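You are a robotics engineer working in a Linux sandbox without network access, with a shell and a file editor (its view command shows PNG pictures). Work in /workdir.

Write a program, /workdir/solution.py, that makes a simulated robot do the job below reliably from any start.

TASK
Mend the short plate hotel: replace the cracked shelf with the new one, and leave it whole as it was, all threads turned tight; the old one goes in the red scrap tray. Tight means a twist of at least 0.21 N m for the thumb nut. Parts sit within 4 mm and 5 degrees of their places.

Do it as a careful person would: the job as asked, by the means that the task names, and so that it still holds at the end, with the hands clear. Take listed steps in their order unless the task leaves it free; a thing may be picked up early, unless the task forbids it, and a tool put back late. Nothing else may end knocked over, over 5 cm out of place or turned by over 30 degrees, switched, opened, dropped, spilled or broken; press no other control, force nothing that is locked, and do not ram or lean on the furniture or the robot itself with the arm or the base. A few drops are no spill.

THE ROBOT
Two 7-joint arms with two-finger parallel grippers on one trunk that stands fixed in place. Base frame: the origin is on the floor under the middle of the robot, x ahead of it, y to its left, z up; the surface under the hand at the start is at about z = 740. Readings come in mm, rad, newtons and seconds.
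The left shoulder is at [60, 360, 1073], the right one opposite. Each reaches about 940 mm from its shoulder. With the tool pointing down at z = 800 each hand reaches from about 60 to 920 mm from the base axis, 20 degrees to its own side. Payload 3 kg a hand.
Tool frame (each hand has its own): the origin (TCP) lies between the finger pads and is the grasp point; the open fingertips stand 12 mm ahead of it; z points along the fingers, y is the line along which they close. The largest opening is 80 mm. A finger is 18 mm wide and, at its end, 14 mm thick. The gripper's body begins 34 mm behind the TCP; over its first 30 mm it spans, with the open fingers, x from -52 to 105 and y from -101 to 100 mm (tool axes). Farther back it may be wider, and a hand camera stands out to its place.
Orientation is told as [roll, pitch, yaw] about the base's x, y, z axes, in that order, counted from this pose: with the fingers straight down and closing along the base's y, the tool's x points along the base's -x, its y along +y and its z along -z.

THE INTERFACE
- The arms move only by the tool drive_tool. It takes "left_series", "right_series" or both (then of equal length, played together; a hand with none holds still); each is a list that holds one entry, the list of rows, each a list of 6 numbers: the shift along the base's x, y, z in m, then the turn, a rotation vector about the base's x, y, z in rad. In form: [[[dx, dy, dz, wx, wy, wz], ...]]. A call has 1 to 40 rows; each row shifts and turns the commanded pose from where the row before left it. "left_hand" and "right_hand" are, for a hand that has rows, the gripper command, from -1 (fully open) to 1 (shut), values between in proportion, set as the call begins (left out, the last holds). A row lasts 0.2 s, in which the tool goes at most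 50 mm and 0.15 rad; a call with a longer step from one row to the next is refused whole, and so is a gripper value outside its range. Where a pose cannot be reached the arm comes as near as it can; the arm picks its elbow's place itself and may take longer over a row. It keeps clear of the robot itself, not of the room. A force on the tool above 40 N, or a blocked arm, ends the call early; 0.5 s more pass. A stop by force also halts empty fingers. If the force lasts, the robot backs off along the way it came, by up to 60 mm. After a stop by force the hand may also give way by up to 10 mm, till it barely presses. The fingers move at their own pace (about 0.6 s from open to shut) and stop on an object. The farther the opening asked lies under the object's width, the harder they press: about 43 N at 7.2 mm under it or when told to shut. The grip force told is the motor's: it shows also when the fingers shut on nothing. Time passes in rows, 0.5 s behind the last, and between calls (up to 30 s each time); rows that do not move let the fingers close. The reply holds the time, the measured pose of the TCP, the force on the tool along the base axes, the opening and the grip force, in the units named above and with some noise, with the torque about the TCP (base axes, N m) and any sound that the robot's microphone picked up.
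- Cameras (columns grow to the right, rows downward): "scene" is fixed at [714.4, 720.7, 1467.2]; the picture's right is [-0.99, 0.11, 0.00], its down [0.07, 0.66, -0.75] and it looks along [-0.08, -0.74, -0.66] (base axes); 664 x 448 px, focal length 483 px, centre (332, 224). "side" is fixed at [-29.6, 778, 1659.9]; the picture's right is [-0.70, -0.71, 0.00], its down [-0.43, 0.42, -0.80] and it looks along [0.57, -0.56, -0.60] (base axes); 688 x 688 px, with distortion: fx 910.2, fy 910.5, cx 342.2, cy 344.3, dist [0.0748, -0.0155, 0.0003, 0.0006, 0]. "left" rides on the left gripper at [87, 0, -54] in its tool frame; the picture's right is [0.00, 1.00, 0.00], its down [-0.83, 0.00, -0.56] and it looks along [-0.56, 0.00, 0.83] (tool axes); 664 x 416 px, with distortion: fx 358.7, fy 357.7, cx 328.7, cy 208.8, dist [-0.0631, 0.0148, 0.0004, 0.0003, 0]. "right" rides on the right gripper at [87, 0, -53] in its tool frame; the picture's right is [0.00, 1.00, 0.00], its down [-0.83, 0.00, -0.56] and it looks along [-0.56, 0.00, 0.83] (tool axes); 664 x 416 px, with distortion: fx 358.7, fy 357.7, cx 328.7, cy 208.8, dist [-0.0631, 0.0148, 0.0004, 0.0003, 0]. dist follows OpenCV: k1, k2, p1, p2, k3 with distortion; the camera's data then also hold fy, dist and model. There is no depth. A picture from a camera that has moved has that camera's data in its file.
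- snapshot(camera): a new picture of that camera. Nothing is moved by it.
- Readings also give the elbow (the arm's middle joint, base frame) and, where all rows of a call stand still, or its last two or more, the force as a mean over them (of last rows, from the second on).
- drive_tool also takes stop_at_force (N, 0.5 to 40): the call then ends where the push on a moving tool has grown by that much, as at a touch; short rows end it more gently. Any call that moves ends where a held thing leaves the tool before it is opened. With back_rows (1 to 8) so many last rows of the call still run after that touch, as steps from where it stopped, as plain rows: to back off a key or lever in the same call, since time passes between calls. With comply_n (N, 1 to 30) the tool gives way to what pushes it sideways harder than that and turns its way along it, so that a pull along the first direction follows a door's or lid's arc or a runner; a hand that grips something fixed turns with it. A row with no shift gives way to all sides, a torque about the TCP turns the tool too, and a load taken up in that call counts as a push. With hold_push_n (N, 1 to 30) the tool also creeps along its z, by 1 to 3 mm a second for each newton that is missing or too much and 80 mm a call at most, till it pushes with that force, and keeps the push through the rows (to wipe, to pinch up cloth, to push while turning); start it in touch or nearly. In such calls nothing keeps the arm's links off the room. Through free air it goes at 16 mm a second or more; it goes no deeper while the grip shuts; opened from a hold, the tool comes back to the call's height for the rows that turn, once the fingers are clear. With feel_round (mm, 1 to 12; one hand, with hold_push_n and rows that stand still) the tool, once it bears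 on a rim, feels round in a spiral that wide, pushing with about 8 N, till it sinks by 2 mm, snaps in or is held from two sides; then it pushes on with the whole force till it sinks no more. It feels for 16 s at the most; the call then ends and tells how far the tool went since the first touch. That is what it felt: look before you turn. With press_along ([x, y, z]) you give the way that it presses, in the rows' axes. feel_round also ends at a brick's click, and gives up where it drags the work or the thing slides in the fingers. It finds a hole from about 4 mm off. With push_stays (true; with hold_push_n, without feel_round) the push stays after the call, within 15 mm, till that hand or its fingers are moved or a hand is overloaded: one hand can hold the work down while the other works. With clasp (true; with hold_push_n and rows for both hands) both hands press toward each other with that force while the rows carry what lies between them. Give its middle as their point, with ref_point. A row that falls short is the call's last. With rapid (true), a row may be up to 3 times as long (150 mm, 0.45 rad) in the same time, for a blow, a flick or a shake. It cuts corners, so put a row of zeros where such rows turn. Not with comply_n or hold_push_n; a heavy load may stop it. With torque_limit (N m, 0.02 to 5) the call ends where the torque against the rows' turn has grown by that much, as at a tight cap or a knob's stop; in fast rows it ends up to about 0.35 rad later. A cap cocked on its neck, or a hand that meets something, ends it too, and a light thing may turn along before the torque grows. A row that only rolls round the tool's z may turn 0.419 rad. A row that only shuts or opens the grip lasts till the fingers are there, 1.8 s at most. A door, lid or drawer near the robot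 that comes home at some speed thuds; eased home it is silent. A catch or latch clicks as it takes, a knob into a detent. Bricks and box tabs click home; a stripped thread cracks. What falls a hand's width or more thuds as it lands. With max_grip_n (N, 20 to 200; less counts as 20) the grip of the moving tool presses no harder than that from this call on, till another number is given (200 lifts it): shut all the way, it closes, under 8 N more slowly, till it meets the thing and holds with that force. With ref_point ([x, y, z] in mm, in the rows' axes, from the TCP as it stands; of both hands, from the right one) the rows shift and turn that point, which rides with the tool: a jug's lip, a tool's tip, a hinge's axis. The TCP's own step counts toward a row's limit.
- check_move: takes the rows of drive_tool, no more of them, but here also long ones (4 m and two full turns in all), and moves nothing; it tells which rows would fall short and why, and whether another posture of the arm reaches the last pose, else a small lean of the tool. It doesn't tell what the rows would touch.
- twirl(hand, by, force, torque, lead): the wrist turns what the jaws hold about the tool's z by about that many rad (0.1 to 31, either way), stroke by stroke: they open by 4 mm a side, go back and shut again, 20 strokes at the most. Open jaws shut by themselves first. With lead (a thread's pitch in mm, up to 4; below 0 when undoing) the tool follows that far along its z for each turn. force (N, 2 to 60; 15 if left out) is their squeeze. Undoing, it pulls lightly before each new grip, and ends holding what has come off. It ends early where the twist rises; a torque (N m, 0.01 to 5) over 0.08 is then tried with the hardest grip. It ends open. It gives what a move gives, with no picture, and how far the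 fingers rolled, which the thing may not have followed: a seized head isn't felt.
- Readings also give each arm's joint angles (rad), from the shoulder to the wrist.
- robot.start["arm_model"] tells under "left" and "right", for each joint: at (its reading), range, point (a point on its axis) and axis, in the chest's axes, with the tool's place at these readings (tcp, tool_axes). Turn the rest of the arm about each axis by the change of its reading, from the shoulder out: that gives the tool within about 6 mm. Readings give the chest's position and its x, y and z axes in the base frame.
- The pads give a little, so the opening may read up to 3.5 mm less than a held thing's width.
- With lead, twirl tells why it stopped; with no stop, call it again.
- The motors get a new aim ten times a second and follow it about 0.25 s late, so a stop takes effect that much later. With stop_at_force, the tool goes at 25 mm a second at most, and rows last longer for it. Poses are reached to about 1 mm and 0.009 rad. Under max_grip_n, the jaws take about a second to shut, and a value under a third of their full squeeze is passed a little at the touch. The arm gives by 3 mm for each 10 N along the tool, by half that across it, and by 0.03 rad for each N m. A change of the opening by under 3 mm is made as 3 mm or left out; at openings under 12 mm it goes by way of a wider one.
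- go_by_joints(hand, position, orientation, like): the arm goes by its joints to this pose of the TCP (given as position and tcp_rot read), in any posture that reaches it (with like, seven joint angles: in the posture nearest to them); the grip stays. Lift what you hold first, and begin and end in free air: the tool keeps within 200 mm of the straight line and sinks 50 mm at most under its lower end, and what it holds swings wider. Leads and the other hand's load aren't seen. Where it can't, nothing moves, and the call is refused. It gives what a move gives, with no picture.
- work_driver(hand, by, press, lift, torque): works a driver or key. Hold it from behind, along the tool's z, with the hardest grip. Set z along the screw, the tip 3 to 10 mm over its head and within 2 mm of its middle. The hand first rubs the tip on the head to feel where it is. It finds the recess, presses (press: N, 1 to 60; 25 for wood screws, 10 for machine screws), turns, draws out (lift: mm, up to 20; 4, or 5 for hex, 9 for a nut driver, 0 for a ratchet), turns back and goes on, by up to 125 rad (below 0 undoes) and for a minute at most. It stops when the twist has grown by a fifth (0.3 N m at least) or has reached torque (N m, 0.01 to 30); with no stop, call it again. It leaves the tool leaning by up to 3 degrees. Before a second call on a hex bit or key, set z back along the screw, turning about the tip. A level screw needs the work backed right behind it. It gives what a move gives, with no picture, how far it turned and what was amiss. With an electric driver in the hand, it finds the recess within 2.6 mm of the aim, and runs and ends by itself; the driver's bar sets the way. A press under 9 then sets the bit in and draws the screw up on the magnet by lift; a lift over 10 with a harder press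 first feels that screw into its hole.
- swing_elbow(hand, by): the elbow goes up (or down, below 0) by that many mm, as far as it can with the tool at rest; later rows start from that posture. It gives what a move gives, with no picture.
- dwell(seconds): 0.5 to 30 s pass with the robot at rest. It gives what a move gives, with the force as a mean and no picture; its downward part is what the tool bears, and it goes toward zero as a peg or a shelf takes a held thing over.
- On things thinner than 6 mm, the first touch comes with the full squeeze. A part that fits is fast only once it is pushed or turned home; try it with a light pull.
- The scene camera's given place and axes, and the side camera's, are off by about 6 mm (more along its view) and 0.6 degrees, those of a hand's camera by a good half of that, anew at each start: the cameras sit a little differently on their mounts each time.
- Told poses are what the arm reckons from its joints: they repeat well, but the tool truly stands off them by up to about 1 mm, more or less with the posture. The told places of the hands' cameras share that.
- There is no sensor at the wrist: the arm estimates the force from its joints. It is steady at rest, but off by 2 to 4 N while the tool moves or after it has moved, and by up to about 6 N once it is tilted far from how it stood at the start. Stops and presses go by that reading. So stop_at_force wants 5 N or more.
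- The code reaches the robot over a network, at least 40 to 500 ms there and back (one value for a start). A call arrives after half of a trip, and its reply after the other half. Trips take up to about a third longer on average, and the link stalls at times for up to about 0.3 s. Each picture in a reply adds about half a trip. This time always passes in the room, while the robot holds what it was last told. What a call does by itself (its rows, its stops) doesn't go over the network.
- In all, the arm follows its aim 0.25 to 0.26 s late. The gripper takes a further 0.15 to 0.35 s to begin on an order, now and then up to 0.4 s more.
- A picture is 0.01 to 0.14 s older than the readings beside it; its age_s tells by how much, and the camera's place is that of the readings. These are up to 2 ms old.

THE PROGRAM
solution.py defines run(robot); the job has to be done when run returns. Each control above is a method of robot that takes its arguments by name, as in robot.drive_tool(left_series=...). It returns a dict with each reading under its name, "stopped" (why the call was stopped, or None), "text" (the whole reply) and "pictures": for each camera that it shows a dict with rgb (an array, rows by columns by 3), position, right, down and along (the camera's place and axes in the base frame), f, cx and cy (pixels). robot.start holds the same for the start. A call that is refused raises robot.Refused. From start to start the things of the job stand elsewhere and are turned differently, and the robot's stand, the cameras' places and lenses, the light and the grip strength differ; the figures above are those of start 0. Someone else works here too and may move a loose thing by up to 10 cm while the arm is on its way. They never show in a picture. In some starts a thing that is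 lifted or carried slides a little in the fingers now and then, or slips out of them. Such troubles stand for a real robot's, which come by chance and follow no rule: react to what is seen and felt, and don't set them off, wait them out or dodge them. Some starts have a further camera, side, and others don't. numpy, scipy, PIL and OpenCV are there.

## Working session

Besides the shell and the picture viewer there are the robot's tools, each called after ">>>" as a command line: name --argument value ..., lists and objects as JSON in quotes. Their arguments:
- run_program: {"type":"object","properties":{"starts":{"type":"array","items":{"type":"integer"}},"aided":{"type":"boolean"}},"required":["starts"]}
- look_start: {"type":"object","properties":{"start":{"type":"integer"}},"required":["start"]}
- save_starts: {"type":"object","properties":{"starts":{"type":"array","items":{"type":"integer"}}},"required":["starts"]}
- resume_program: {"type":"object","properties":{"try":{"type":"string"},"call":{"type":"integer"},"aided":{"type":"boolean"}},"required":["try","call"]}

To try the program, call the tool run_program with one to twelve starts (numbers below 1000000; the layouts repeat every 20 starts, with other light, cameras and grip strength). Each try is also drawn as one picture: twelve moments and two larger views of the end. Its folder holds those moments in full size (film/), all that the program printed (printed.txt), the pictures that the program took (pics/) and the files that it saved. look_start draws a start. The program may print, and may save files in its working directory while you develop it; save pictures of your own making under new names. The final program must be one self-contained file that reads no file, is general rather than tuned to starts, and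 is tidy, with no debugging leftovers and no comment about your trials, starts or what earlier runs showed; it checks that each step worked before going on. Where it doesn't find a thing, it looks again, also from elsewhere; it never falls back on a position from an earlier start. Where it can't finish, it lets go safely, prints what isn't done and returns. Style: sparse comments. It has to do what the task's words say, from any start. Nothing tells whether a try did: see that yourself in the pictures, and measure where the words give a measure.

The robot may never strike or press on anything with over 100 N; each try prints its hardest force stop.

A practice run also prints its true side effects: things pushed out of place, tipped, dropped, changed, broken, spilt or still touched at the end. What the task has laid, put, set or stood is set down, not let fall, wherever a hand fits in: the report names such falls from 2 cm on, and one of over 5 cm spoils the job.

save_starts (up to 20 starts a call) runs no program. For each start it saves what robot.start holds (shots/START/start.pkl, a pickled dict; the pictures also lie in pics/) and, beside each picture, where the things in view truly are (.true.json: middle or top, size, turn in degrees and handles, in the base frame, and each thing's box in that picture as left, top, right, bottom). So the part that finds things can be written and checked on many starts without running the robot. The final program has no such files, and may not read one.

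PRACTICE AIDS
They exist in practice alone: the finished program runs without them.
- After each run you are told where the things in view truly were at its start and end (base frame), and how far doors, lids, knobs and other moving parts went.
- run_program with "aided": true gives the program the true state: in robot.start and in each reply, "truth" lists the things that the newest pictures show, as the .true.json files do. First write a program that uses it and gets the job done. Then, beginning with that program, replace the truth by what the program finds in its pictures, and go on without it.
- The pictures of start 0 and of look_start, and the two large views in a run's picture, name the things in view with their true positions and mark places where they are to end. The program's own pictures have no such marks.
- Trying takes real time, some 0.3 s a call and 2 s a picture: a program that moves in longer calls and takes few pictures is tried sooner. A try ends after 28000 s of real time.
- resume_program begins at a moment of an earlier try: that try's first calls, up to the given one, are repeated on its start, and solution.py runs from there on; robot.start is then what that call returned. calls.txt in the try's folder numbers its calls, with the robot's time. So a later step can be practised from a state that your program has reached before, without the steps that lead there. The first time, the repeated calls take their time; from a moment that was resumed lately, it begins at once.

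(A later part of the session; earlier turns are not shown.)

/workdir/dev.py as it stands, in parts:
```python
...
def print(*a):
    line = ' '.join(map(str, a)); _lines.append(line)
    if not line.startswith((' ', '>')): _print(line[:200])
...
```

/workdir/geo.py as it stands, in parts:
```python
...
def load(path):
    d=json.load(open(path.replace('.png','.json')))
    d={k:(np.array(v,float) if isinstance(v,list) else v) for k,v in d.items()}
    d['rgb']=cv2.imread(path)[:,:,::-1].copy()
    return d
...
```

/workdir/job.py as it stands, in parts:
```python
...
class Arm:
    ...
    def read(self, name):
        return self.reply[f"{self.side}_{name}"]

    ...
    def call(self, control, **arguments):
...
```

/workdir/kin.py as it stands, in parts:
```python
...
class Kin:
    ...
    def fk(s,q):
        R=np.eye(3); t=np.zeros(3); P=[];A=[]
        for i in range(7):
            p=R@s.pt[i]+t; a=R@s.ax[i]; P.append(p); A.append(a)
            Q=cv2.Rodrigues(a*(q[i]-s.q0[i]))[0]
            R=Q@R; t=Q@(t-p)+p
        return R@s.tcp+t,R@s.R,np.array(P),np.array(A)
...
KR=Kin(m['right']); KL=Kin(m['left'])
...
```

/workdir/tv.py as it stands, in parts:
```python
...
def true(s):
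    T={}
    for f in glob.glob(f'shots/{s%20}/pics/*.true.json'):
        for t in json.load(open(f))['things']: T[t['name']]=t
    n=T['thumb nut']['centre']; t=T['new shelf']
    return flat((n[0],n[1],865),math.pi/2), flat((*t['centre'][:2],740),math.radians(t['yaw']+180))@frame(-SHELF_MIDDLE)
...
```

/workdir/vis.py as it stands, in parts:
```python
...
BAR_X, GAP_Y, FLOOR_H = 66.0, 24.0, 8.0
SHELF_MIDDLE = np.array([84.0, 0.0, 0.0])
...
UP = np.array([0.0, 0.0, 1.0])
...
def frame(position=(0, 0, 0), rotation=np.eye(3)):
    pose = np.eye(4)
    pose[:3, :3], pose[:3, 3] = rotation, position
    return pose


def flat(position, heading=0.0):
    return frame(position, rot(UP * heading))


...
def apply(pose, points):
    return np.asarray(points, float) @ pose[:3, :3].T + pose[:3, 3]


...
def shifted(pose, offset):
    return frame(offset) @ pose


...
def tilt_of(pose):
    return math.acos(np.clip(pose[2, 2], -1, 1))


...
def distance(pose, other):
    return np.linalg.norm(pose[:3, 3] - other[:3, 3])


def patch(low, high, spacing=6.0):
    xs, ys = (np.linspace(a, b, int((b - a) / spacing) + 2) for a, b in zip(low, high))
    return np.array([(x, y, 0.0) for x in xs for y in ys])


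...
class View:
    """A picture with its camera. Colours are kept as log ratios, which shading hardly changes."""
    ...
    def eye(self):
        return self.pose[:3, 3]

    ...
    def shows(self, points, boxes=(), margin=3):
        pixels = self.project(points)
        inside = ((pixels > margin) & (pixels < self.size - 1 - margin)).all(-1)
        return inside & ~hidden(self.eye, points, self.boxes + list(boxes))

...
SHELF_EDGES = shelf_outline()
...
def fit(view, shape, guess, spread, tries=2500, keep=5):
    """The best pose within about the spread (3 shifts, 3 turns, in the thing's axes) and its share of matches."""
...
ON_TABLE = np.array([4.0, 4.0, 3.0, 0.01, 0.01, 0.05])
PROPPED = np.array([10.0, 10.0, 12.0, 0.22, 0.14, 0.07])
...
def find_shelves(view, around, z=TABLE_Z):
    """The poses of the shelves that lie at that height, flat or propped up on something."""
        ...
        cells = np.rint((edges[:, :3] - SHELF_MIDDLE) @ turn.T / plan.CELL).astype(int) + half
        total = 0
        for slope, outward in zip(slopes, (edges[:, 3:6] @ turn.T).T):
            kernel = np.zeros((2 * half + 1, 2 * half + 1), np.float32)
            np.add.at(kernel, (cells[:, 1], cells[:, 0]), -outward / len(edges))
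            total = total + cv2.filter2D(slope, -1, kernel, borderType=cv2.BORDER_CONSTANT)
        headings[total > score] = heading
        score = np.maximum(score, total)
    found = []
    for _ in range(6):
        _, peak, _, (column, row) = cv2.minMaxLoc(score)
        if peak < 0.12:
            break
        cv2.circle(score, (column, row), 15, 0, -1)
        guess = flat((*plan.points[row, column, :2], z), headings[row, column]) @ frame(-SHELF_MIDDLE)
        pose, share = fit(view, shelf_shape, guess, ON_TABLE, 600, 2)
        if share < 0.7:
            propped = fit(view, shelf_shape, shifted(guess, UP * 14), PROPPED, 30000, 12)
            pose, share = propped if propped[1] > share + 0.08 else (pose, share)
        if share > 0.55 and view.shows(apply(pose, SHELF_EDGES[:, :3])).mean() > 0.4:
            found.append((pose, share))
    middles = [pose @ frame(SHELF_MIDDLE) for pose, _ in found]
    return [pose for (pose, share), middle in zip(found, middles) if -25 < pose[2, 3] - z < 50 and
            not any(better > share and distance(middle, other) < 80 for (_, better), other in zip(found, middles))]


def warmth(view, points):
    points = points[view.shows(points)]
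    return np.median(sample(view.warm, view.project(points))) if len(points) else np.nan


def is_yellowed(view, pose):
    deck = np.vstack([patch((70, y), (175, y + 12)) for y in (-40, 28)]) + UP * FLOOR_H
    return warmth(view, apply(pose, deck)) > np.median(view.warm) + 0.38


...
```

```bash
cd /workdir; python3 - <<'E'
import json,numpy as np
np.set_printoptions(precision=2,suppress=True,linewidth=200)
J=json.load(open('runs/021_start1/joints.json'))
last=None
for j in J:
    if j['side']!='right': continue
    q=np.array(j['q'])
    if last is None or np.abs(q-last).max()>0.12:
        print(int(j['t']),j['control'][:5],np.array(j['pose'])[:3,3].round(),q,np.array(j['elbow']).round())
        last=q
    if j['t']>480: break
E
grep -n "leant" runs/021_start1/log.txt | head -3 | cut -c1-200;  grep -c "leant" runs/021_start24/log.txt
```

```text
4 drive [ 735. -110. 1069.] [ 0.24  0.57  0.16  1.26 -0.09  1.31  0.4 ] [ 290. -290. 1294.]
6 drive [ 776. -105.  966.] [ 0.26  0.81  0.14  1.13 -0.11  1.21  0.39] [ 333. -277. 1233.]
9 drive [ 776. -105.  964.] [ 0.12  0.84  0.36  1.13 -0.28  1.23 -1.01] [ 341. -297. 1227.]
16 drive [ 777. -138.  951.] [-0.    0.74  0.22  1.41  0.72  1.01  1.33] [ 332. -343. 1253.]
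22 drive [ 705. -305. 1070.] [-0.08  0.31  0.18  1.66 -0.05  1.18  0.12] [ 234. -358. 1349.]
24 drive [ 495. -175. 1069.] [ 0.07 -0.23  0.32  2.32  0.08  1.04  0.34] [  62. -334. 1399.]
27 drive [ 776. -104.  975.] [ 0.17  0.81  0.29  1.12 -0.22  1.24  0.43] [ 336. -290. 1233.]
100 twirl [ 775. -105.  918.] [-0.07  0.94  0.65  1.19 -0.58  1.17 -3.43] [ 357. -329. 1205.]
164 twirl [ 775. -105.  920.] [-0.05  0.92  0.61  1.2  -0.52  1.15 -3.29] [ 355. -326. 1209.]
221 drive [ 775. -105.  943.] [ 0.35  0.82 -0.01  1.17  0.    1.16  0.33] [ 330. -263. 1229.]
223 drive [ 655. -106.  944.] [0.39 0.43 0.01 1.81 0.   0.89 0.4 ] [ 251. -280. 1326.]
226 drive [ 656. -106.  778.] [ 0.4   0.73  0.01  1.8  -0.01  0.61  0.4 ] [ 311. -254. 1253.]
229 drive [ 655. -350.  776.] [ 0.03  0.62 -0.01  2.02  0.01  0.49  0.  ] [ 311. -354. 1281.]
242 drive [ 650. -395.  975.] [-0.02  0.25 -0.04  1.99 -0.01  0.94 -0.05] [ 219. -366. 1358.]
244 drive [ 496. -174. 1070.] [ 0.21 -0.22  0.18  2.32  0.04  1.04  0.37] [  66. -343. 1399.]
247 drive [ 776. -105.  975.] [ 0.25  0.8   0.14  1.12 -0.11  1.23  0.39] [ 332. -278. 1235.]
252 drive [ 774. -106.  895.] [ 0.26  0.87  0.13  1.21 -0.12  1.07  0.41] [ 342. -275. 1214.]
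260 drive [ 655. -105.  957.] [ 0.26  0.42  0.16  1.8  -0.08  0.93  0.47] [ 253. -295. 1328.]
262 drive [ 656. -106.  825.] [ 0.28  0.64  0.13  1.83 -0.13  0.68  0.48] [ 301. -279. 1278.]
264 drive [ 656. -339.  826.] [-0.06  0.52  0.09  2.04 -0.07  0.59  0.08] [ 288. -365. 1307.]
266 drive [ 531. -385.  825.] [-0.14  0.27  0.08  2.48 -0.06  0.4  -0.02] [ 222. -376. 1356.]
270 drive [ 532. -384.  770.] [-0.13  0.43  0.06  2.45 -0.07  0.27 -0.02] [ 265. -381. 1326.]
274 drive [ 532. -385.  815.] [-0.14  0.3   0.08  2.48 -0.04  0.37 -0.04] [ 230. -378. 1351.]
276 drive [ 531. -384.  975.] [-0.15 -0.09  0.1   2.44  0.02  0.79 -0.08] [ 115. -360. 1395.]
278 drive [ 497. -175. 1070.] [ 0.05 -0.23  0.34  2.31  0.09  1.05  0.33] [  63. -332. 1398.]
283 drive [ 775. -134.  974.] [-0.03  0.71  0.26  1.41  0.68  1.03  1.37] [ 326. -346. 1261.]
284 drive [ 776. -134.  890.] [-0.02  0.83  0.26  1.42  0.71  0.92  1.27] [ 348. -345. 1227.]
298 drive [ 624. -106.  948.] [-0.05  0.35  0.37  2.06  0.96  0.76  1.12] [ 241. -340. 1344.]
300 drive [ 626. -106.  817.] [-0.07  0.64  0.41  1.99  1.02  0.6   0.92] [ 312. -346. 1280.]
306 drive [601. -97. 762.] [-0.07  0.75  0.44  2.    1.11  0.51  0.78] [ 332. -345. 1253.]
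313 drive [ 600. -127.  975.] [-0.13  0.23  0.4   2.15  0.97  0.83  1.12] [ 208. -347. 1364.]
317 drive [ 510.  -13. 1070.] [ 0.12  0.07  0.55  1.99 -0.04  1.09  0.68] [ 148. -306. 1383.]
324 drive [ 706. -305. 1069.] [-0.15  0.32  0.27  1.66 -0.1   1.18  0.15] [ 236. -364. 1348.]
327 drive [602. -98. 975.] [-0.12  0.32  0.61  1.98 -0.23  0.91 -0.98] [ 227. -333. 1352.]
329 drive [601. -98. 810.] [ 0.    0.62  0.45  2.   -0.45  0.62 -0.83] [ 304. -324. 1287.]
342 drive [ 600. -113.  955.] [-0.78  0.54  1.15  2.18  0.12  0.56 -1.4 ] [ 248. -440. 1327.]
350 drive [ 609. -120.  824.] [-0.53  0.77  0.85  2.13  0.05  0.37 -1.49] [ 315. -438. 1261.]
365 drive [ 600. -100.  975.] [-0.77  0.49  1.17  2.16  0.18  0.59 -1.4 ] [ 241. -429. 1336.]
369 drive [ 511.  -12. 1071.] [-0.4   0.13  1.09  1.99 -0.13  1.09  0.76] [ 161. -323. 1381.]
376 drive [ 705. -304. 1070.] [-0.6   0.42  0.81  1.65 -0.32  1.22  0.28] [ 243. -412. 1339.]
379 drive [601. -97. 975.] [-0.56  0.55  1.13  1.95 -0.59  1.02 -0.74] [ 265. -401. 1324.]
381 drive [601. -99. 810.] [-0.35  0.8   0.83  1.96 -0.86  0.78 -0.59] [ 331. -394. 1253.]
394 drive [ 626. -197.  819.] [-0.49  0.73  0.8   1.99 -0.75  0.79 -0.8 ] [ 312. -428. 1270.]
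403 drive [ 626. -196.  951.] [-0.65  0.49  1.01  2.   -0.5   0.97 -0.95] [ 252. -418. 1331.]
405 drive [ 626. -196.  819.] [-0.48  0.73  0.79  1.99 -0.74  0.79 -0.8 ] [ 312. -427. 1270.]
408 drive [601. -96. 820.] [-0.3   0.77  0.8   1.94 -0.75  0.82 -0.63] [ 326. -382. 1261.]
418 drive [600. -97. 975.] [-0.46  0.49  1.01  1.92 -0.49  1.05 -0.77] [ 260. -380. 1330.]
421 drive [ 511.  -11. 1070.] [-0.28  0.12  0.97  1.99 -0.11  1.09  0.74] [ 159. -318. 1381.]
428 drive [ 706. -304. 1070.] [-0.53  0.39  0.72  1.65 -0.27  1.2   0.25] [ 241. -402. 1342.]
432 drive [602. -96. 975.] [-0.49  0.47  1.03  1.96 -0.49  0.98 -0.78] [ 254. -383. 1335.]
433 drive [601. -97. 809.] [-0.28  0.76  0.75  1.96 -0.77  0.74 -0.61] [ 326. -378. 1262.]
446 drive [ 626. -246.  820.] [-0.53  0.67  0.74  2.05 -0.72  0.74 -0.87] [ 298. -435. 1284.]
454 drive [ 625. -247.  951.] [-0.69  0.41  0.95  2.05 -0.45  0.93 -1.04] [ 233. -416. 1344.]
456 drive [ 626. -247.  819.] [-0.52  0.66  0.73  2.05 -0.71  0.73 -0.87] [ 297. -433. 1285.]
458 drive [ 626. -166.  820.] [-0.38  0.72  0.74  1.97 -0.73  0.77 -0.76] [ 316. -403. 1271.]
459 drive [601. -96. 820.] [-0.25  0.73  0.74  1.95 -0.72  0.79 -0.63] [ 321. -370. 1269.]
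475 drive [600. -91. 974.] [-0.37  0.47  0.93  1.9  -0.46  1.06 -0.78] [ 257. -365. 1333.]
478 drive [ 513.   -5. 1071.] [-0.15  0.12  0.85  1.97 -0.1   1.1   0.74] [ 162. -313. 1380.]
485 drive [ 706. -305. 1070.] [-0.45  0.37  0.62  1.65 -0.23  1.2   0.23] [ 240. -393. 1344.]
156:    r 345 drive [ 607.6 -119.6  956. ] y1.58 F[-1.5, 1.2, -0.5] M0.04 w35.8 q-0.7,1.1,-1.46 e-432  ['the right forearm leant on something, up to 57 N', 'hardest press of base, trunk or arm so far:
206:    r 395 drive [ 625.8 -196.8  819.1] y1.56 F[-0.2, 1.4, -0.3] M0.03 w35.8 q-0.5,0.8,-0.80 e-428  ['the right forearm leant on something, up to 63 N', 'hardest press of base, trunk or arm so far:
258:    r 446 drive [ 625.6 -246.5  819.6] y1.55 F[-0.5, 1.2, -1.3] M-0.01 w35.8 q-0.5,0.7,-0.87 e-435  ['the right forearm leant on something, up to 47 N', 'hardest press of base, trunk or arm so far
0
```

```bash
cd /workdir; sed -n 132,160p runs/021_start1/log.txt | cut -c1-330; sed -n 195,207p runs/021_start1/log.txt | cut -c1-330
```

```text
  = match cracked shelf [601.1 -96.5 740. ] h90.3 t0.2 share 0.91 moved [-0.4 -0.6  0. ]
> find cracked shelf
    r 313 drive [ 600.1 -126.9  974.9] y-1.57 F[0.4, 2.1, 2.0] M0.01 w69.7 q-0.1,0.4,1.12 e-347  
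    r 317 drive [ 510.3  -12.9 1070. ] y0.00 F[0.5, 0.8, 0.1] M-0.03 w79.8 q0.1,0.5,0.68 e-306 _hand=-1.0 
  = candidates ['[601.3 -98.1 740. ] h90.3 t0.0']
  = find_near True lie 0 [601.3 -98.1 740. ] h90.3 t0.0
    r 324 drive [ 706.1 -304.7 1069.3] y-0.01 F[0.8, 1.3, 1.0] M-0.03 w79.8 q-0.1,0.3,0.15 e-364 _hand=-1.0 
  = find_tray [ 797.2 -311.3  744. ] h89.8 t0.0
> relocate cracked shelf 
  = best_grip right [ 0.  0. 25.] yaw 0.00 lean 0 open 58
> take right cracked shelf 
    r 328 drive [601.6 -97.6 974.7] y1.58 F[-0.3, 1.2, 0.6] M-0.04 w57.7 q-0.1,0.6,-0.98 e-333 _hand=-0.45 
    r 329 drive [601.  -98.4 809.9] y1.58 F[0.6, 0.0, 1.1] M0.07 w57.7 q0.0,0.4,-0.83 e-324 _hand=-0.45 
  = match cracked shelf [601.  -97.4 740.4] h90.2 t0.3 share 0.78 moved [0.6 0.3 0.4]
    r 331 drive [601.7 -97.1 810.1] y1.57 F[0.4, -0.1, 0.5] M0.05 w57.7 q0.0,0.5,-0.83 e-324  
    r 333 drive [600.5 -97.1 765.2] y1.57 F[-0.1, 1.1, 0.6] M0.06 w57.7 q0.0,0.4,-0.80 e-317 force=10 
    r 335 drive [600.4 -97.1 765.2] y1.57 F[-0.2, 1.3, 0.6] M0.11 w35.8 q0.0,0.4,-0.80 e-317 _hand=1.0 
    r 336 drive [600.4 -97.1 765.2] y1.57 F[-0.3, 1.4, 0.8] M0.14 w35.8 q0.0,0.4,-0.80 e-317 _hand=1.0 
  = match cracked shelf [ 601.9 -104.   740.7] h90.8 t2.5 share 0.46 moved [-6.6 -0.9  0.7]
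  = measure_load slid [-12.7  -0.7  -9.5  -0.6  32.7   0.3]
> carry right 
  = route -5,175,186,90 -283,-21,186,90
    r 341 drive [600.3 -97.9 785. ] y1.57 F[0.7, 0.0, -0.7] M-0.02 w35.8 q0.0,0.4,-0.81 e-320 force=20 
    r 343 drive [ 600.3 -112.9  954.9] y1.58 F[-0.6, 1.7, -0.6] M-0.05 w35.8 q-0.8,1.2,-1.40 e-440  
    r 345 drive [ 607.6 -119.6  956. ] y1.58 F[-1.5, 1.2, -0.5] M0.04 w35.8 q-0.7,1.1,-1.46 e-432  ['the right forearm leant on something, up to 57 N', 'hardest press of base, trunk or arm so far: 57 N', 'stopped in row 2 : the arm was blocked (forearm on something outside);']
Trying to put the cracked shelf in the scrap tray: the right arm was stopped.
> let_go
    r 346 drive [ 607.5 -120.   964.6] y1.58 F[-1.0, 1.9, 0.1] M-0.12 w35.8 q-0.8,1.1,-1.45 e-431 force=20 ['hardest press of base, trunk or arm so far: 57 N']
    r 347 drive [ 607.4 -119.9  964.4] y1.58 F[-1.0, 1.9, 0.2] M-0.12 w35.8 q-0.8,1.1,-1.45 e-431 _hand=1.0 ['hardest press of base, trunk or arm so far: 57 N']
    r 383 drive [600.6 -96.8 810. ] y1.58 F[0.7, 1.8, 1.6] M0.01 w57.7 q-0.4,0.8,-0.59 e-395  ['hardest press of base, trunk or arm so far: 57 N']
    r 385 drive [600.9 -96.7 764.6] y1.58 F[0.3, 1.0, 1.7] M0.00 w57.7 q-0.3,0.7,-0.56 e-387 force=10 ['hardest press of base, trunk or arm so far: 57 N']
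    r 387 drive [600.7 -96.5 764.5] y1.57 F[0.0, 0.7, 1.9] M0.09 w35.8 q-0.3,0.7,-0.55 e-385 _hand=1.0 ['hardest press of base, trunk or arm so far: 57 N']
    r 388 drive [600.7 -96.6 764.5] y1.57 F[0.5, 1.0, 1.9] M0.06 w35.8 q-0.3,0.7,-0.55 e-385 _hand=1.0 ['hardest press of base, trunk or arm so far: 57 N']
  = match cracked shelf [601.6 -96.3 740.6] h91.4 t2.2 share 0.54 moved [ 0.7 -0.9  0.6]
  = measure_load slid [ 0.4 -0.9  1.1 -2.2 -0.9  1.4]
> carry right 
  = route 8,174,55,91 8,150,55,91 8,150,55,91 8,150,55,90 -238,150,55,90 -238,150,55,90 -283,-21,55,90
    r 390 drive [600.5 -97.  785. ] y1.57 F[-0.1, 0.9, -0.3] M-0.09 w35.8 q-0.3,0.8,-0.56 e-388 force=20 ['hardest press of base, trunk or arm so far: 57 N']
    r 391 drive [601.4 -96.1 819.4] y1.57 F[0.0, 0.8, -0.1] M0.00 w35.8 q-0.4,0.9,-0.62 e-394  ['hardest press of base, trunk or arm so far: 57 N']
    r 392 drive [626.  -96.5 819.3] y1.57 F[-0.4, 0.1, 0.0] M0.09 w35.8 q-0.3,0.8,-0.65 e-389  ['hardest press of base, trunk or arm so far: 57 N']
    r 395 drive [ 625.8 -196.8  819.1] y1.56 F[-0.2, 1.4, -0.3] M0.03 w35.8 q-0.5,0.8,-0.80 e-428  ['the right forearm leant on something, up to 63 N', 'hardest press of base, trunk or arm so far: 57 N', 'stopped in row 6 : the arm was blocked (forearm on something outside);']
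Trying to put the cracked shelf in the scrap tray: the right arm was stopped.
```

```bash
cd /workdir; cat > t7.py <<'E'
import json,sys,numpy as np,cv2
from kin import KR
np.set_printoptions(precision=2,suppress=True,linewidth=200)
def predict(q,rows,W,gain=0,home=None):
    q=np.array(q,float); x,R,P,A=KR.fk(q)
    for r in rows:
        for k in range(2):
            x=x+np.array(r[:3])*500; R=cv2.Rodrigues(np.array(r[3:],float)/2)[0]@R
            for it in range(2):
                y,Q,P,A=KR.fk(q)
                e=np.r_[(x-y)/1000,cv2.Rodrigues(R@Q.T)[0].ravel()]
                J=np.r_[np.cross(A,y-P).T/1000,A.T]
                Ji=(W[:,None]*J.T)@np.linalg.inv(J@(W[:,None]*J.T)+1e-5*np.eye(6))
                q+=Ji@e
                if gain and it==0: q+=(np.eye(7)-Ji@J)@(home-q)*gain
    return q,KR.fk(q)[2][3]
D=[]
for run in sys.argv[1:]:
    J=[j for j in json.load(open(f'runs/{run}/joints.json')) if j['side']=='right']
    for a,b in zip(J,J[1:]):
        if b['control']!='drive_tool': continue
        rows=np.array(b['a']['right_series'][0])
        end=np.array(a['pose'])[:3,3]+rows[:,:3].sum(0)*1000
        if np.linalg.norm(end-np.array(b['pose'])[:3,3])>5 or np.abs(np.array(a['q'])-b['q']).max()<0.15: continue
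        D.append((a,b,rows))
print(len(D))
for gain in (0,0.005,0.01,0.02,0.04):
  for home in ([0,0,0,2,0,1.3,0],[0,0,0,1.57,0,1.27,-0.78]):
    E=[]
    for a,b,rows in D:
        q,e=predict(a['q'],rows,np.ones(7),gain,np.array(home))
        E.append(e[1]-b['elbow'][1])
    E=np.array(E); print(gain,home,np.sqrt((E**2).mean()).round(1),np.sort(E)[[0,1,2,-3,-2,-1]].round())
for a,b,rows in D:
    q,e=predict(a['q'],rows,np.ones(7))
    if abs(e[1]-b['elbow'][1])>15: print(int(b['t']),len(rows),np.array(a['q']),np.array(b['q']),q,a['elbow'][1],b['elbow'][1],e[1].round())
E
python3 t7.py 021_start1 021_start24; grep -n " 34[0-9]\.[0-9] s" runs/021_start1/calls.txt
```

```text
156
0 [0, 0, 0, 2, 0, 1.3, 0] 4.7 [-30. -24. -24.   5.   5.  16.]
0 [0, 0, 0, 1.57, 0, 1.27, -0.78] 4.7 [-30. -24. -24.   5.   5.  16.]
0.005 [0, 0, 0, 2, 0, 1.3, 0] 17.2 [-175.  -44.  -36.   14.   14.   18.]
0.005 [0, 0, 0, 1.57, 0, 1.27, -0.78] 10.6 [-58. -40. -35.  16.  17.  20.]
0.01 [0, 0, 0, 2, 0, 1.3, 0] 23.8 [-192.  -84.  -73.   23.   27.   29.]
0.01 [0, 0, 0, 1.57, 0, 1.27, -0.78] 23.3 [-199.  -76.  -70.   26.   32.   33.]
0.02 [0, 0, 0, 2, 0, 1.3, 0] 40.1 [-267. -172. -137.   37.   47.   49.]
0.02 [0, 0, 0, 1.57, 0, 1.27, -0.78] 32.8 [-172. -128. -128.   42.   53.   55.]
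0.04 [0, 0, 0, 2, 0, 1.3, 0] 56.1 [-219. -196. -184.   54.   68.   74.]
0.04 [0, 0, 0, 1.57, 0, 1.27, -0.78] 52.0 [-224. -188. -173.   60.   74.   80.]
278 5 [-0.92  0.2   0.86  2.72 -0.42  0.31  0.33] [-0.81 -0.48  0.89  2.66  0.53  0.86 -0.36] [-0.89 -0.52  0.96  2.65  0.59  0.89 -0.41] -414.1 -242.9 -227.0
293 5 [-0.87 -0.51  0.98  2.64  0.56  0.89 -0.36] [-1.98 -0.32  2.22  2.67  0.76  0.38 -0.47] [-2.19 -0.24  2.4   2.69  0.56  0.32 -0.34] -228.1 -252.1 -282.0
307 6 [-1.92 -0.28  2.14  2.68  0.68  0.39 -0.42] [-1.09 -0.26  1.3   3.03  0.96  0.32 -0.74] [-0.98 -0.21  1.15  3.05  0.82  0.26 -0.65] -260.9 -270.1 -292.0
309 2 [-1.09 -0.26  1.3   3.03  0.96  0.32 -0.74] [-1.62 -0.1   1.79  3.03  0.85  0.14 -0.68] [-1.55 -0.04  1.63  3.06  0.56  0.09 -0.49] -270.1 -315.2 -339.0
320 5 [-1.25 -0.18  1.46  3.03  0.94  0.22 -0.73] [-0.84 -1.09  0.87  2.97  0.81  1.2  -0.72] [-0.78 -1.02  0.8   2.98  0.74  1.13 -0.66] -290.0 -127.1 -151.0
100:100 340.8 s drive_tool
101:101 342.7 s drive_tool
102:102 344.8 s drive_tool
103:103 345.9 s drive_tool
104:104 346.7 s drive_tool
105:105 347.6 s drive_tool
106:106 348.8 s drive_tool
```

```bash
cd /workdir; ls runs/021_start1/pics | grep png | tr '\n' ' ' | cut -c1-600; cat geo.py | head -40; cat tv.py; cat mont.py
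```

```text
000_left.png 000_right.png 000_scene.png 000_side.png 001_right.png 004_right.png 007_right.png 009_right.png 012_right.png 016_right.png 018_right.png 038_right.png 042_right.png 046_right.png 049_right.png 052_right.png 058_right.png 065_right.png 068_right.png 072_right.png 076_right.png 079_right.png 084_right.png 091_right.png 094_right.png 098_right.png 099_right.png 103_right.png 105_right.png 108_right.png 114_right.png 126_right.png 129_right.png 133_right.png 137_right.png 138_right.png 140_right.png 143_right.png 148_right.png 161_right.png 165_right.png 169_right.png 172_right.png 
import json,cv2,numpy as np,pickle
def load(path):
    d=json.load(open(path.replace('.png','.json')))
    d={k:(np.array(v,float) if isinstance(v,list) else v) for k,v in d.items()}
    d['rgb']=cv2.imread(path)[:,:,::-1].copy()
    return d
def K(c): return np.array([[c['f'],0,c['cx']],[0,c.get('fy',c['f']),c['cy']],[0,0,1.]])
def axes(c): return np.array([c['right'],c['down'],c['along']],float)
def ray(c,uv):
    uv=np.array(uv,float).reshape(-1,1,2)
    n=cv2.undistortPoints(uv,K(c),np.array(c.get('dist',np.zeros(5)),float)).reshape(-1,2)
    d=np.c_[n,np.ones(len(n))]@axes(c)
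    return d/np.linalg.norm(d,axis=1,keepdims=True)
def onz(c,uv,z):
    d=ray(c,uv); p=c['position']
    return p+d*((z-p[2])/d[:,2])[:,None]
def proj(c,P):
    q=(np.array(P,float).reshape(-1,3)-c['position'])@axes(c).T
    x=q[:,0]/q[:,2]; y=q[:,1]/q[:,2]
    k1,k2,p1,p2,k3=c.get('dist',np.zeros(5)); r2=x*x+y*y; g=1+k1*r2+k2*r2*r2+k3*r2**3
    xd=x*g+2*p1*x*y+p2*(r2+2*x*x); yd=y*g+p1*(r2+2*y*y)+2*p2*x*y
    return np.c_[c['f']*xd+c['cx'],c.get('fy',c['f'])*yd+c['cy']]
def ortho(c,z,x0,x1,y0,y1,s):
    # rows: x decreasing, cols: y decreasing
    xs=np.arange(x1,x0,-1/s); ys=np.arange(y1,y0,-1/s)
    X,Y=np.meshgrid(xs,ys,indexing='ij')
    P=np.c_[X.ravel(),Y.ravel(),np.full(X.size,z)]
    uv=proj(c,P).reshape(*X.shape,2).astype(np.float32)
    uv[(((P-c['position'])@c['along'])<=0).reshape(X.shape)]=-1
    return cv2.remap(c['rgb'],uv[...,0],uv[...,1],cv2.INTER_LINEAR)[:,:,::-1].copy()
import glob,json,time,sys
from vis import *
from geo import load
from mont import mont
np.set_printoptions(precision=1,suppress=True,linewidth=170)
def draw(view,shape,pose,sc=1,col=(0,0,255),im=None):
    if im is None: im=cv2.resize(view.rgb[:,:,::-1],None,fx=sc,fy=sc,interpolation=cv2.INTER_CUBIC)
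    for u,v in visible_edges(view,shape,pose)[1]:
        cv2.circle(im,(int((u+.5)*sc*16-8),int((v+.5)*sc*16-8)),12,col,-1,cv2.LINE_AA,4)
    return im
def true(s):
    T={}
    for f in glob.glob(f'shots/{s%20}/pics/*.true.json'):
        for t in json.load(open(f))['things']: T[t['name']]=t
    n=T['thumb nut']['centre']; t=T['new shelf']
    return flat((n[0],n[1],865),math.pi/2), flat((*t['centre'][:2],740),math.radians(t['yaw']+180))@frame(-SHELF_MIDDLE)
def err(a,b):
    d=difference(a,b); return np.r_[d[:3],np.degrees(d[3:])]
import sys,cv2,numpy as np
def mont(files,out,cols=3,w=664,labels=None):
    ims=[]
    for i,f in enumerate(files):
        im=cv2.imread(f) if isinstance(f,str) else f
        s=w/im.shape[1]
        im=cv2.resize(im,None,fx=s,fy=s,interpolation=cv2.INTER_AREA if s<1 else cv2.INTER_CUBIC)
        lab=labels[i] if labels else (f[-28:] if isinstance(f,str) else str(i))
        cv2.putText(im,lab,(4,14),0,0.5,(0,255,255),1)
        ims.append(im)
    h=max(i.shape[0] for i in ims)
    rows=(len(ims)+cols-1)//cols
    M=np.zeros((rows*h,cols*w,3),np.uint8)
    for i,im in enumerate(ims):
        M[(i//cols)*h:(i//cols)*h+im.shape[0],(i%cols)*w:(i%cols)*w+im.shape[1]]=im[:,:w]
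    cv2.imwrite(out,M)
if __name__=='__main__':
    mont(sys.argv[4:],sys.argv[1],int(sys.argv[2]),int(sys.argv[3]))
```

```bash
cd /workdir; cd runs/021_start1/pics; python3 ../../../mont.py /workdir/v/a.png 2 664 076_right.png 079_right.png 094_right.png 098_right.png; cd /workdir; python3 - <<'E'
from tv import *
p=flat((601,-97,740),math.pi/2)
for n in (76,79,94,98):
    v=View(load(f'runs/021_start1/pics/0{n}_right.png'))
    deck = np.vstack([patch((70, y), (175, y + 12)) for y in (-40, 28)]) + UP * FLOOR_H
    print(n,warmth(v,apply(p,deck)),np.median(v.warm), v.shows(apply(p,deck)).mean())
E
```

```text
76 -0.04061438 -0.02556467 1.0
79 -0.037157953 -0.021624565 1.0
94 0.34434012 -0.032163143 0.47368421052631576
98 0.35443795 -0.029668808 0.5
```

View /workdir/v/a.png

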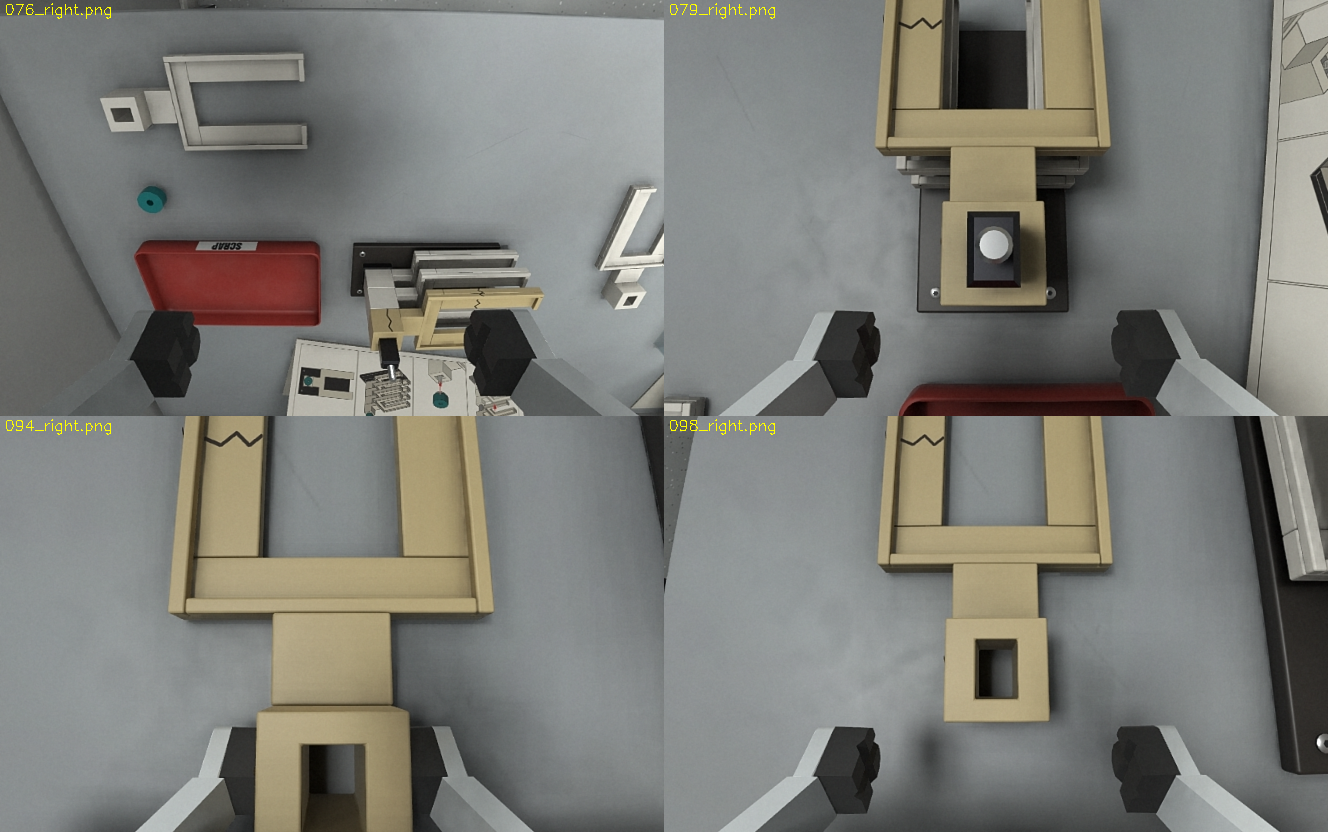

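```bash
cd /workdir; ls runs/017_start22/pics | head -8; python3 - <<'E'
import json,glob
f=sorted(glob.glob('runs/017_start22/pics/*.json'))
print([x for x in f if 'true' in x][:3])
d=json.load(open(f[5])); print(list(d))
E
```

```text
000_left.json
000_left.png
000_right.json
000_right.png
000_scene.json
000_scene.png
000_side.json
000_side.png
[]
['position', 'right', 'down', 'along', 'f', 'cx', 'cy', 'fy', 'dist', 'model', 'age_s']
```

```bash
cd /workdir; nproc; cat > t8.py <<'E'
from tv import *
from multiprocessing import Pool
cv2.setNumThreads(1)
deck = np.vstack([patch((70, y), (175, y + 12)) for y in (-40, 28)]) + UP * FLOOR_H
def one(run):
    out=[]
    s=int(run.split('start')[1]); hotel,new=true(s)
    for f in sorted(glob.glob(run+'/pics/*.png')):
        c=load(f); v=View(c); n=int(f.split('/')[-1][:3])
        if v.eye[2]<1050: continue
        for p in find_shelves(v,hotel[:3,3]+(-100,0,0)):
            if np.linalg.norm((p-hotel)[:2,3])<40: continue
            out.append((f.split('/')[-1][4:6],round(float(warmth(v,apply(p,deck))-np.median(v.warm)),2)))
    return run,out
if __name__=='__main__':
    with Pool(4) as P:
        for run,out in P.imap(one,sorted(glob.glob('runs/017_*')+glob.glob('runs/016_*')+glob.glob('runs/021_*'))):
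            print(run,' '.join(f'{a}{b}' for a,b in sorted(set(out),key=lambda x:x[1])))
E
time python3 t8.py
```

```text
2
Still running in the background as job /tmp/bash_jobs.1000/51c2fd2ab3bc (pid 5074).
```

```bash
cd /workdir; cat /tmp/bash_jobs.1000/51c2fd2ab3bc/stdout; ps aux | grep t8 | head
```

```text
2
agent     5111  0.0  0.0   4320  2684 ?        S    03:52   0:00 grep t8
```

```bash
cd /workdir; kill -- -$(cat /tmp/bash_jobs.1000/51c2fd2ab3bc/pid); cat > t9.py <<'E'
from tv import *
import vis
_fit=vis.fit
def fit2(view,shape,guess,spread,tries=2500,keep=5):
    t=time.time(); r=_fit(view,shape,guess,spread,tries,keep); print('   ',tries,guess[:3,3],r[0][:3,3],round(math.degrees(tilt_of(r[0]))),round(r[1],2),round(time.time()-t,2)); return r
vis.fit=fit2
v=View(load('runs/021_start1/pics/076_right.png'))
t=time.time(); print(len(find_shelves(v,(600,-100)))); print(time.time()-t)
E
python3 t9.py
```

```text
    600 [ 534.9 -385.9  740. ] [ 532.4 -385.5  739.8] 0 0.98 0.06
    600 [ 527.1 -154.1  740. ] [ 529.2 -153.5  739.6] 0 0.58 0.05
    30000 [ 527.1 -154.1  754. ] [ 529.3 -153.6  739. ] 0 0.58 0.97
    600 [ 527.1 -122.1  740. ] [ 528.6 -130.   740. ] 0 0.46 0.05
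    30000 [ 527.1 -122.1  754. ] [ 522.7 -136.5  756.6] 7 0.48 0.74
    600 [ 534.9 -353.9  740. ] [ 532.  -357.3  739.9] 0 0.48 0.05
    30000 [ 534.9 -353.9  754. ] [ 532.5 -385.5  739.9] 0 0.98 0.69
    600 [ 536.9 -415.9  740. ] [ 533.  -414.1  739.4] 0 0.48 0.05
    30000 [ 536.9 -415.9  754. ] [ 531.4 -395.2  743. ] 1 0.64 0.69
    600 [ 496.9 -140.1  740. ] [ 491.6 -139.1  750.2] 1 0.24 0.05
    30000 [ 496.9 -140.1  754. ] [ 517.3 -135.7  772.1] 12 0.48 0.86
1
5.239641189575195
```

```bash
cd /workdir; python3 - <<'E'
s=open('vis.py').read()
old=s[s.index("    found = []\n    for _ in range(6):"):s.index("def warmth")]
new='''    found = []
    for _ in range(6):
        _, peak, _, (column, row) = cv2.minMaxLoc(score)
        if peak < 0.12:
            break
        guess = flat((*plan.points[row, column, :2], z), headings[row, column]) @ frame(-SHELF_MIDDLE)
        pose, share = fit(view, shelf_shape, guess, ON_TABLE, 600, 2)
        if share < 0.7:
            propped = fit(view, shelf_shape, shifted(guess, UP * 14), PROPPED, 30000, 12)
            pose, share = propped if propped[1] > share + 0.08 else (pose, share)
        cv2.circle(score, (column, row), 40 if share > 0.8 else 15, 0, -1)
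        if share > 0.55 and view.shows(apply(pose, SHELF_EDGES[:, :3])).mean() > 0.4:
            found.append((pose, share))
    middles = [pose @ frame(SHELF_MIDDLE) for pose, _ in found]
    return [pose for (pose, share), middle in zip(found, middles) if -25 < pose[2, 3] - z < 50 and
            not any(better > share and distance(middle, other) < 80 for (_, better), other in zip(found, middles))]


'''
s=s.replace(old,new)
open('vis.py','w').write(s)
t=open('t8.py').read()
t=t.replace("cv2.setNumThreads(1)","cv2.setNumThreads(1)\nimport vis\n_fit=vis.fit\nvis.fit=lambda v,s,g,sp,tries=2500,keep=5: (g,0) if tries==30000 else _fit(v,s,g,sp,tries,keep)")
t=t.replace("Pool(4)","Pool(2)").replace("print(run,' '.join(f'{a}{b}' for a,b in sorted(set(out),key=lambda x:x[1])))","print(run,' '.join(f'{a}{b}' for a,b in sorted(set(out),key=lambda x:x[1])),flush=True)")
open('t8.py','w').write(t)
E
time OMP_NUM_THREADS=1 OPENBLAS_NUM_THREADS=1 timeout 560 python3 t8.py
```

```text
runs/016_start1 sc0.06 ri0.07 si0.08 ri0.09 le0.09 le0.1 ri0.41
runs/016_start10 sc0.05 le0.07 ri0.08 si0.08 ri0.09 ri0.41
runs/016_start16 si0.06 si0.07 sc0.07 ri0.08 le0.09 le0.1 ri0.41 le0.42
runs/016_start17 ri0.06 le0.06 sc0.06 si0.08 ri0.09 le0.09 ri0.4
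runs/016_start3 si0.05 le0.07 sc0.07 ri0.08 le0.09 ri0.4 ri0.41
runs/016_start6 sc0.06 si0.07 ri0.08 le0.08 le0.1 ri0.41
runs/016_start8 ri0.08 ri0.41
runs/016_start9 ri0.02 si0.05 sc0.06 ri0.08 le0.08 ri0.09 sc0.38 ri0.41
runs/017_start22 ri0.04 le0.05 sc0.05 ri0.05 si0.06 ri0.08 le0.08 ri0.09 ri0.39 ri0.41
runs/017_start23 sc0.07 ri0.08 si0.08 le0.08 le0.09 ri0.41
runs/017_start24 si0.07 ri0.08 ri0.09 le0.09
runs/017_start25 ri0.01 le0.05 sc0.05 ri0.08 le0.08 ri0.09 ri0.4 ri0.41
runs/017_start27 ri0.05 sc0.06 si0.08 ri0.09 le0.09 ri0.41
runs/017_start29 ri0.02 si0.06 le0.06 sc0.06 ri0.08 ri0.09 le0.1 ri0.39 ri0.4
runs/017_start31 sc0.05 si0.06 ri0.08 le0.08 ri0.09 le0.09 le0.1 ri0.42
runs/017_start32 ri0.04 le0.05 sc0.06 ri0.08 si0.08 le0.08 ri0.4
runs/017_start33 sc0.05 ri0.05 si0.05 ri0.08 le0.08 ri0.09 le0.09 le0.1 ri0.4 ri0.41
runs/017_start34 ri0.03 si0.07 le0.07 sc0.07 ri0.07 ri0.08 ri0.09 ri0.39 ri0.41
runs/017_start36 sc0.05 si0.06 si0.07 sc0.07 ri0.08 ri0.09 le0.1 ri0.4 le0.41
runs/017_start39 si0.01 le0.05 ri0.05 sc0.06 ri0.07 ri0.08 ri0.09 le0.09 ri0.1 ri0.41
runs/021_start1 sc0.06 ri0.08 si0.08 ri0.09 le0.1 ri0.39 ri0.4
runs/021_start24 si0.07 ri0.08 ri0.09 le0.09 ri0.1 ri0.37 si0.39 ri0.39 ri0.42 le0.42
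real	3m54.517s
user	7m35.925s
sys	0m1.758s
```

```bash
cd /workdir; sed -i 's/np.median(view.warm) + 0.38/np.median(view.warm) + 0.24/' vis.py; grep -n " 30[5-9]\.[0-9] s\| 36[4-9]\.[0-9] s" runs/021_start1/calls.txt; grep -n " 3[0-2][0-9]\.[0-9] s" runs/021_start24/calls.txt | head -30; cat > exp3.py <<'E'

def run(robot):
    np.set_printoptions(precision=2, suppress=True, linewidth=200)
    arm = Arm(robot, "right")
    def show(tag):
        print(tag, round(arm.reply['time_s'],1), arm.pose[:3,3], np.array(arm.read('joint angles')), arm.read('elbow'), [l[:150] for l in arm.reply['text'].split('\n') if not l.startswith(('left', 'right', 'chest', 'time_s'))])
    show('start')
    print('arm_model' in robot.start)
    for by in (15, 100, 100, -10, -10, 100):
        try:
            arm.call('swing_elbow', hand='right', by=by); show(f'swing {by}')
        except robot.Refused as e: print('refused', e)
    p = arm.pose
    try:
        arm.call('go_by_joints', hand='right', position=list(arm.read('position')), orientation=list(arm.read('tcp_rot')), like=[0.9, 0.4, -0.5, 2.0, 0.2, 0.9, -1.0]); show('joints')
    except robot.Refused as e: print('refused', e)
E
cat vis.py job.py exp3.py > solution.py
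```

```text
80:80 306.9 s drive_tool
81:81 307.0 s snapshot
82:82 308.6 s drive_tool
83:83 309.6 s drive_tool
118:118 365.2 s drive_tool
119:119 369.2 s drive_tool
120:120 369.3 s snapshot
66:66 301.0 s drive_tool
67:67 301.3 s snapshot
68:68 303.5 s drive_tool
69:69 305.0 s drive_tool
70:70 307.2 s drive_tool
71:71 307.6 s snapshot
72:72 309.3 s drive_tool
73:73 312.9 s drive_tool
74:74 313.2 s snapshot
75:75 314.9 s drive_tool
76:76 316.1 s drive_tool
77:77 318.0 s drive_tool
78:78 318.3 s snapshot
79:79 320.6 s drive_tool
80:80 322.8 s drive_tool
81:81 323.1 s snapshot
82:82 327.9 s drive_tool
83:83 329.4 s drive_tool
84:84 329.7 s snapshot
```

>>> resume_program --try "021_start1" --call 118

```text
start 1: the program ran to its end; ended at 374 s after 7 calls; force stops 0; side effects: none; picture: runs/022_start1/film.png
truly, at the start (base frame, mm): shelf middle [775.0, -21.0, 777.0], turned -90.0 degrees; shelf middle [775.0, -21.0, 812.0], turned -90.0 degrees; new shelf middle [728.0, 273.0, 757.0], turned 5.0 degrees; shelf middle [775.0, -21.0, 882.0], turned -90.0 degrees; thumb nut middle [775.0, -105.0, 910.0], turned -90.0 degrees; cracked shelf middle [775.0, -21.0, 847.0], turned -90.0 degrees; scrap top [795.0, -310.0, 744.0], turned -90.0 degrees
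truly, at the end (base frame, mm): shelf middle [775.0, -21.0, 776.0], turned -90.0 degrees; shelf middle [775.0, -21.0, 811.0], turned -90.0 degrees; new shelf middle [728.0, 273.0, 757.0], turned 5.0 degrees; shelf middle [530.0, -301.0, 757.0], turned -89.0 degrees; thumb nut middle [649.0, -394.0, 749.0], turned 72.0 degrees; cracked shelf middle [600.0, -12.0, 757.0], turned -90.0 degrees; scrap top [795.0, -310.0, 744.0], turned -90.0 degrees; blue well insert middle [740.0, 420.0, 753.0], turned -90.0 degrees; green well insert middle [740.0, 492.0, 753.0], turned -90.0 degrees; yellow well insert middle [740.0, 565.0, 753.0], turned -90.0 degrees; green well insert middle [815.0, 420.0, 753.0], turned -90.0 degrees; blue well insert middle [815.0, 492.0, 753.0], turned -90.0 degrees; red scrap tray middle [795.0, -310.0, 755.0], turned -90.0 degrees; yellow well insert middle [815.0, 565.0, 753.0], turned -90.0 degrees; deep lid middle [925.0, 495.0, 764.0], turned -88.0 degrees
start 365.2 [599.8 -99.6 974.7] [-0.77  0.49  1.17  2.16  0.18  0.59 -1.4 ] [240.9, -429.1, 1335.9] ['hardest press of base, trunk or arm so far: 57 N', 'stops so far: 1']
True
swing 15 366.2 [599.9 -99.8 974.7] [-0.66  0.4   1.06  2.15  0.35  0.62 -1.52] [232.2, -402.0, 1348.1] ['hardest press of base, trunk or arm so far: 57 N', 'stops so far: 1']
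swing 100 368.0 [599.9 -99.8 974.5] [ 0.01  0.23  0.35  2.12  0.73  0.74 -1.77] [207.1, -330.0, 1362.8] ['hardest press of base, trunk or arm so far: 57 N', 'stops so far: 1']
swing 100 368.9 [ 599.8 -100.1  974.2] [ 0.01  0.23  0.35  2.12  0.73  0.74 -1.76] [207.1, -330.0, 1362.8] ['hardest press of base, trunk or arm so far: 57 N', 'stops so far: 1']
swing -10 370.4 [ 599.8 -100.3  974.1] [-0.44  0.3   0.82  2.14  0.55  0.67 -1.65] [220.0, -368.0, 1358.0] ['hardest press of base, trunk or arm so far: 57 N', 'stops so far: 1']
swing -10 371.5 [ 599.8 -100.2  974. ] [-0.6   0.37  0.99  2.15  0.41  0.63 -1.56] [227.9, -391.0, 1351.0] ['hardest press of base, trunk or arm so far: 57 N', 'stops so far: 1']
swing 100 372.5 [ 599.8 -100.1  974.2] [-0.49  0.32  0.88  2.14  0.51  0.66 -1.63] [221.9, -375.2, 1356.0] ['hardest press of base, trunk or arm so far: 57 N', 'stops so far: 1']
joints 374.3 [599.9 -99.5 974. ] [ 0.11  0.23  0.25  2.12  0.76  0.76 -1.78] [205.9, -324.1, 1362.9] ['hardest press of base, trunk or arm so far: 57 N', 'stops so far: 1']
```

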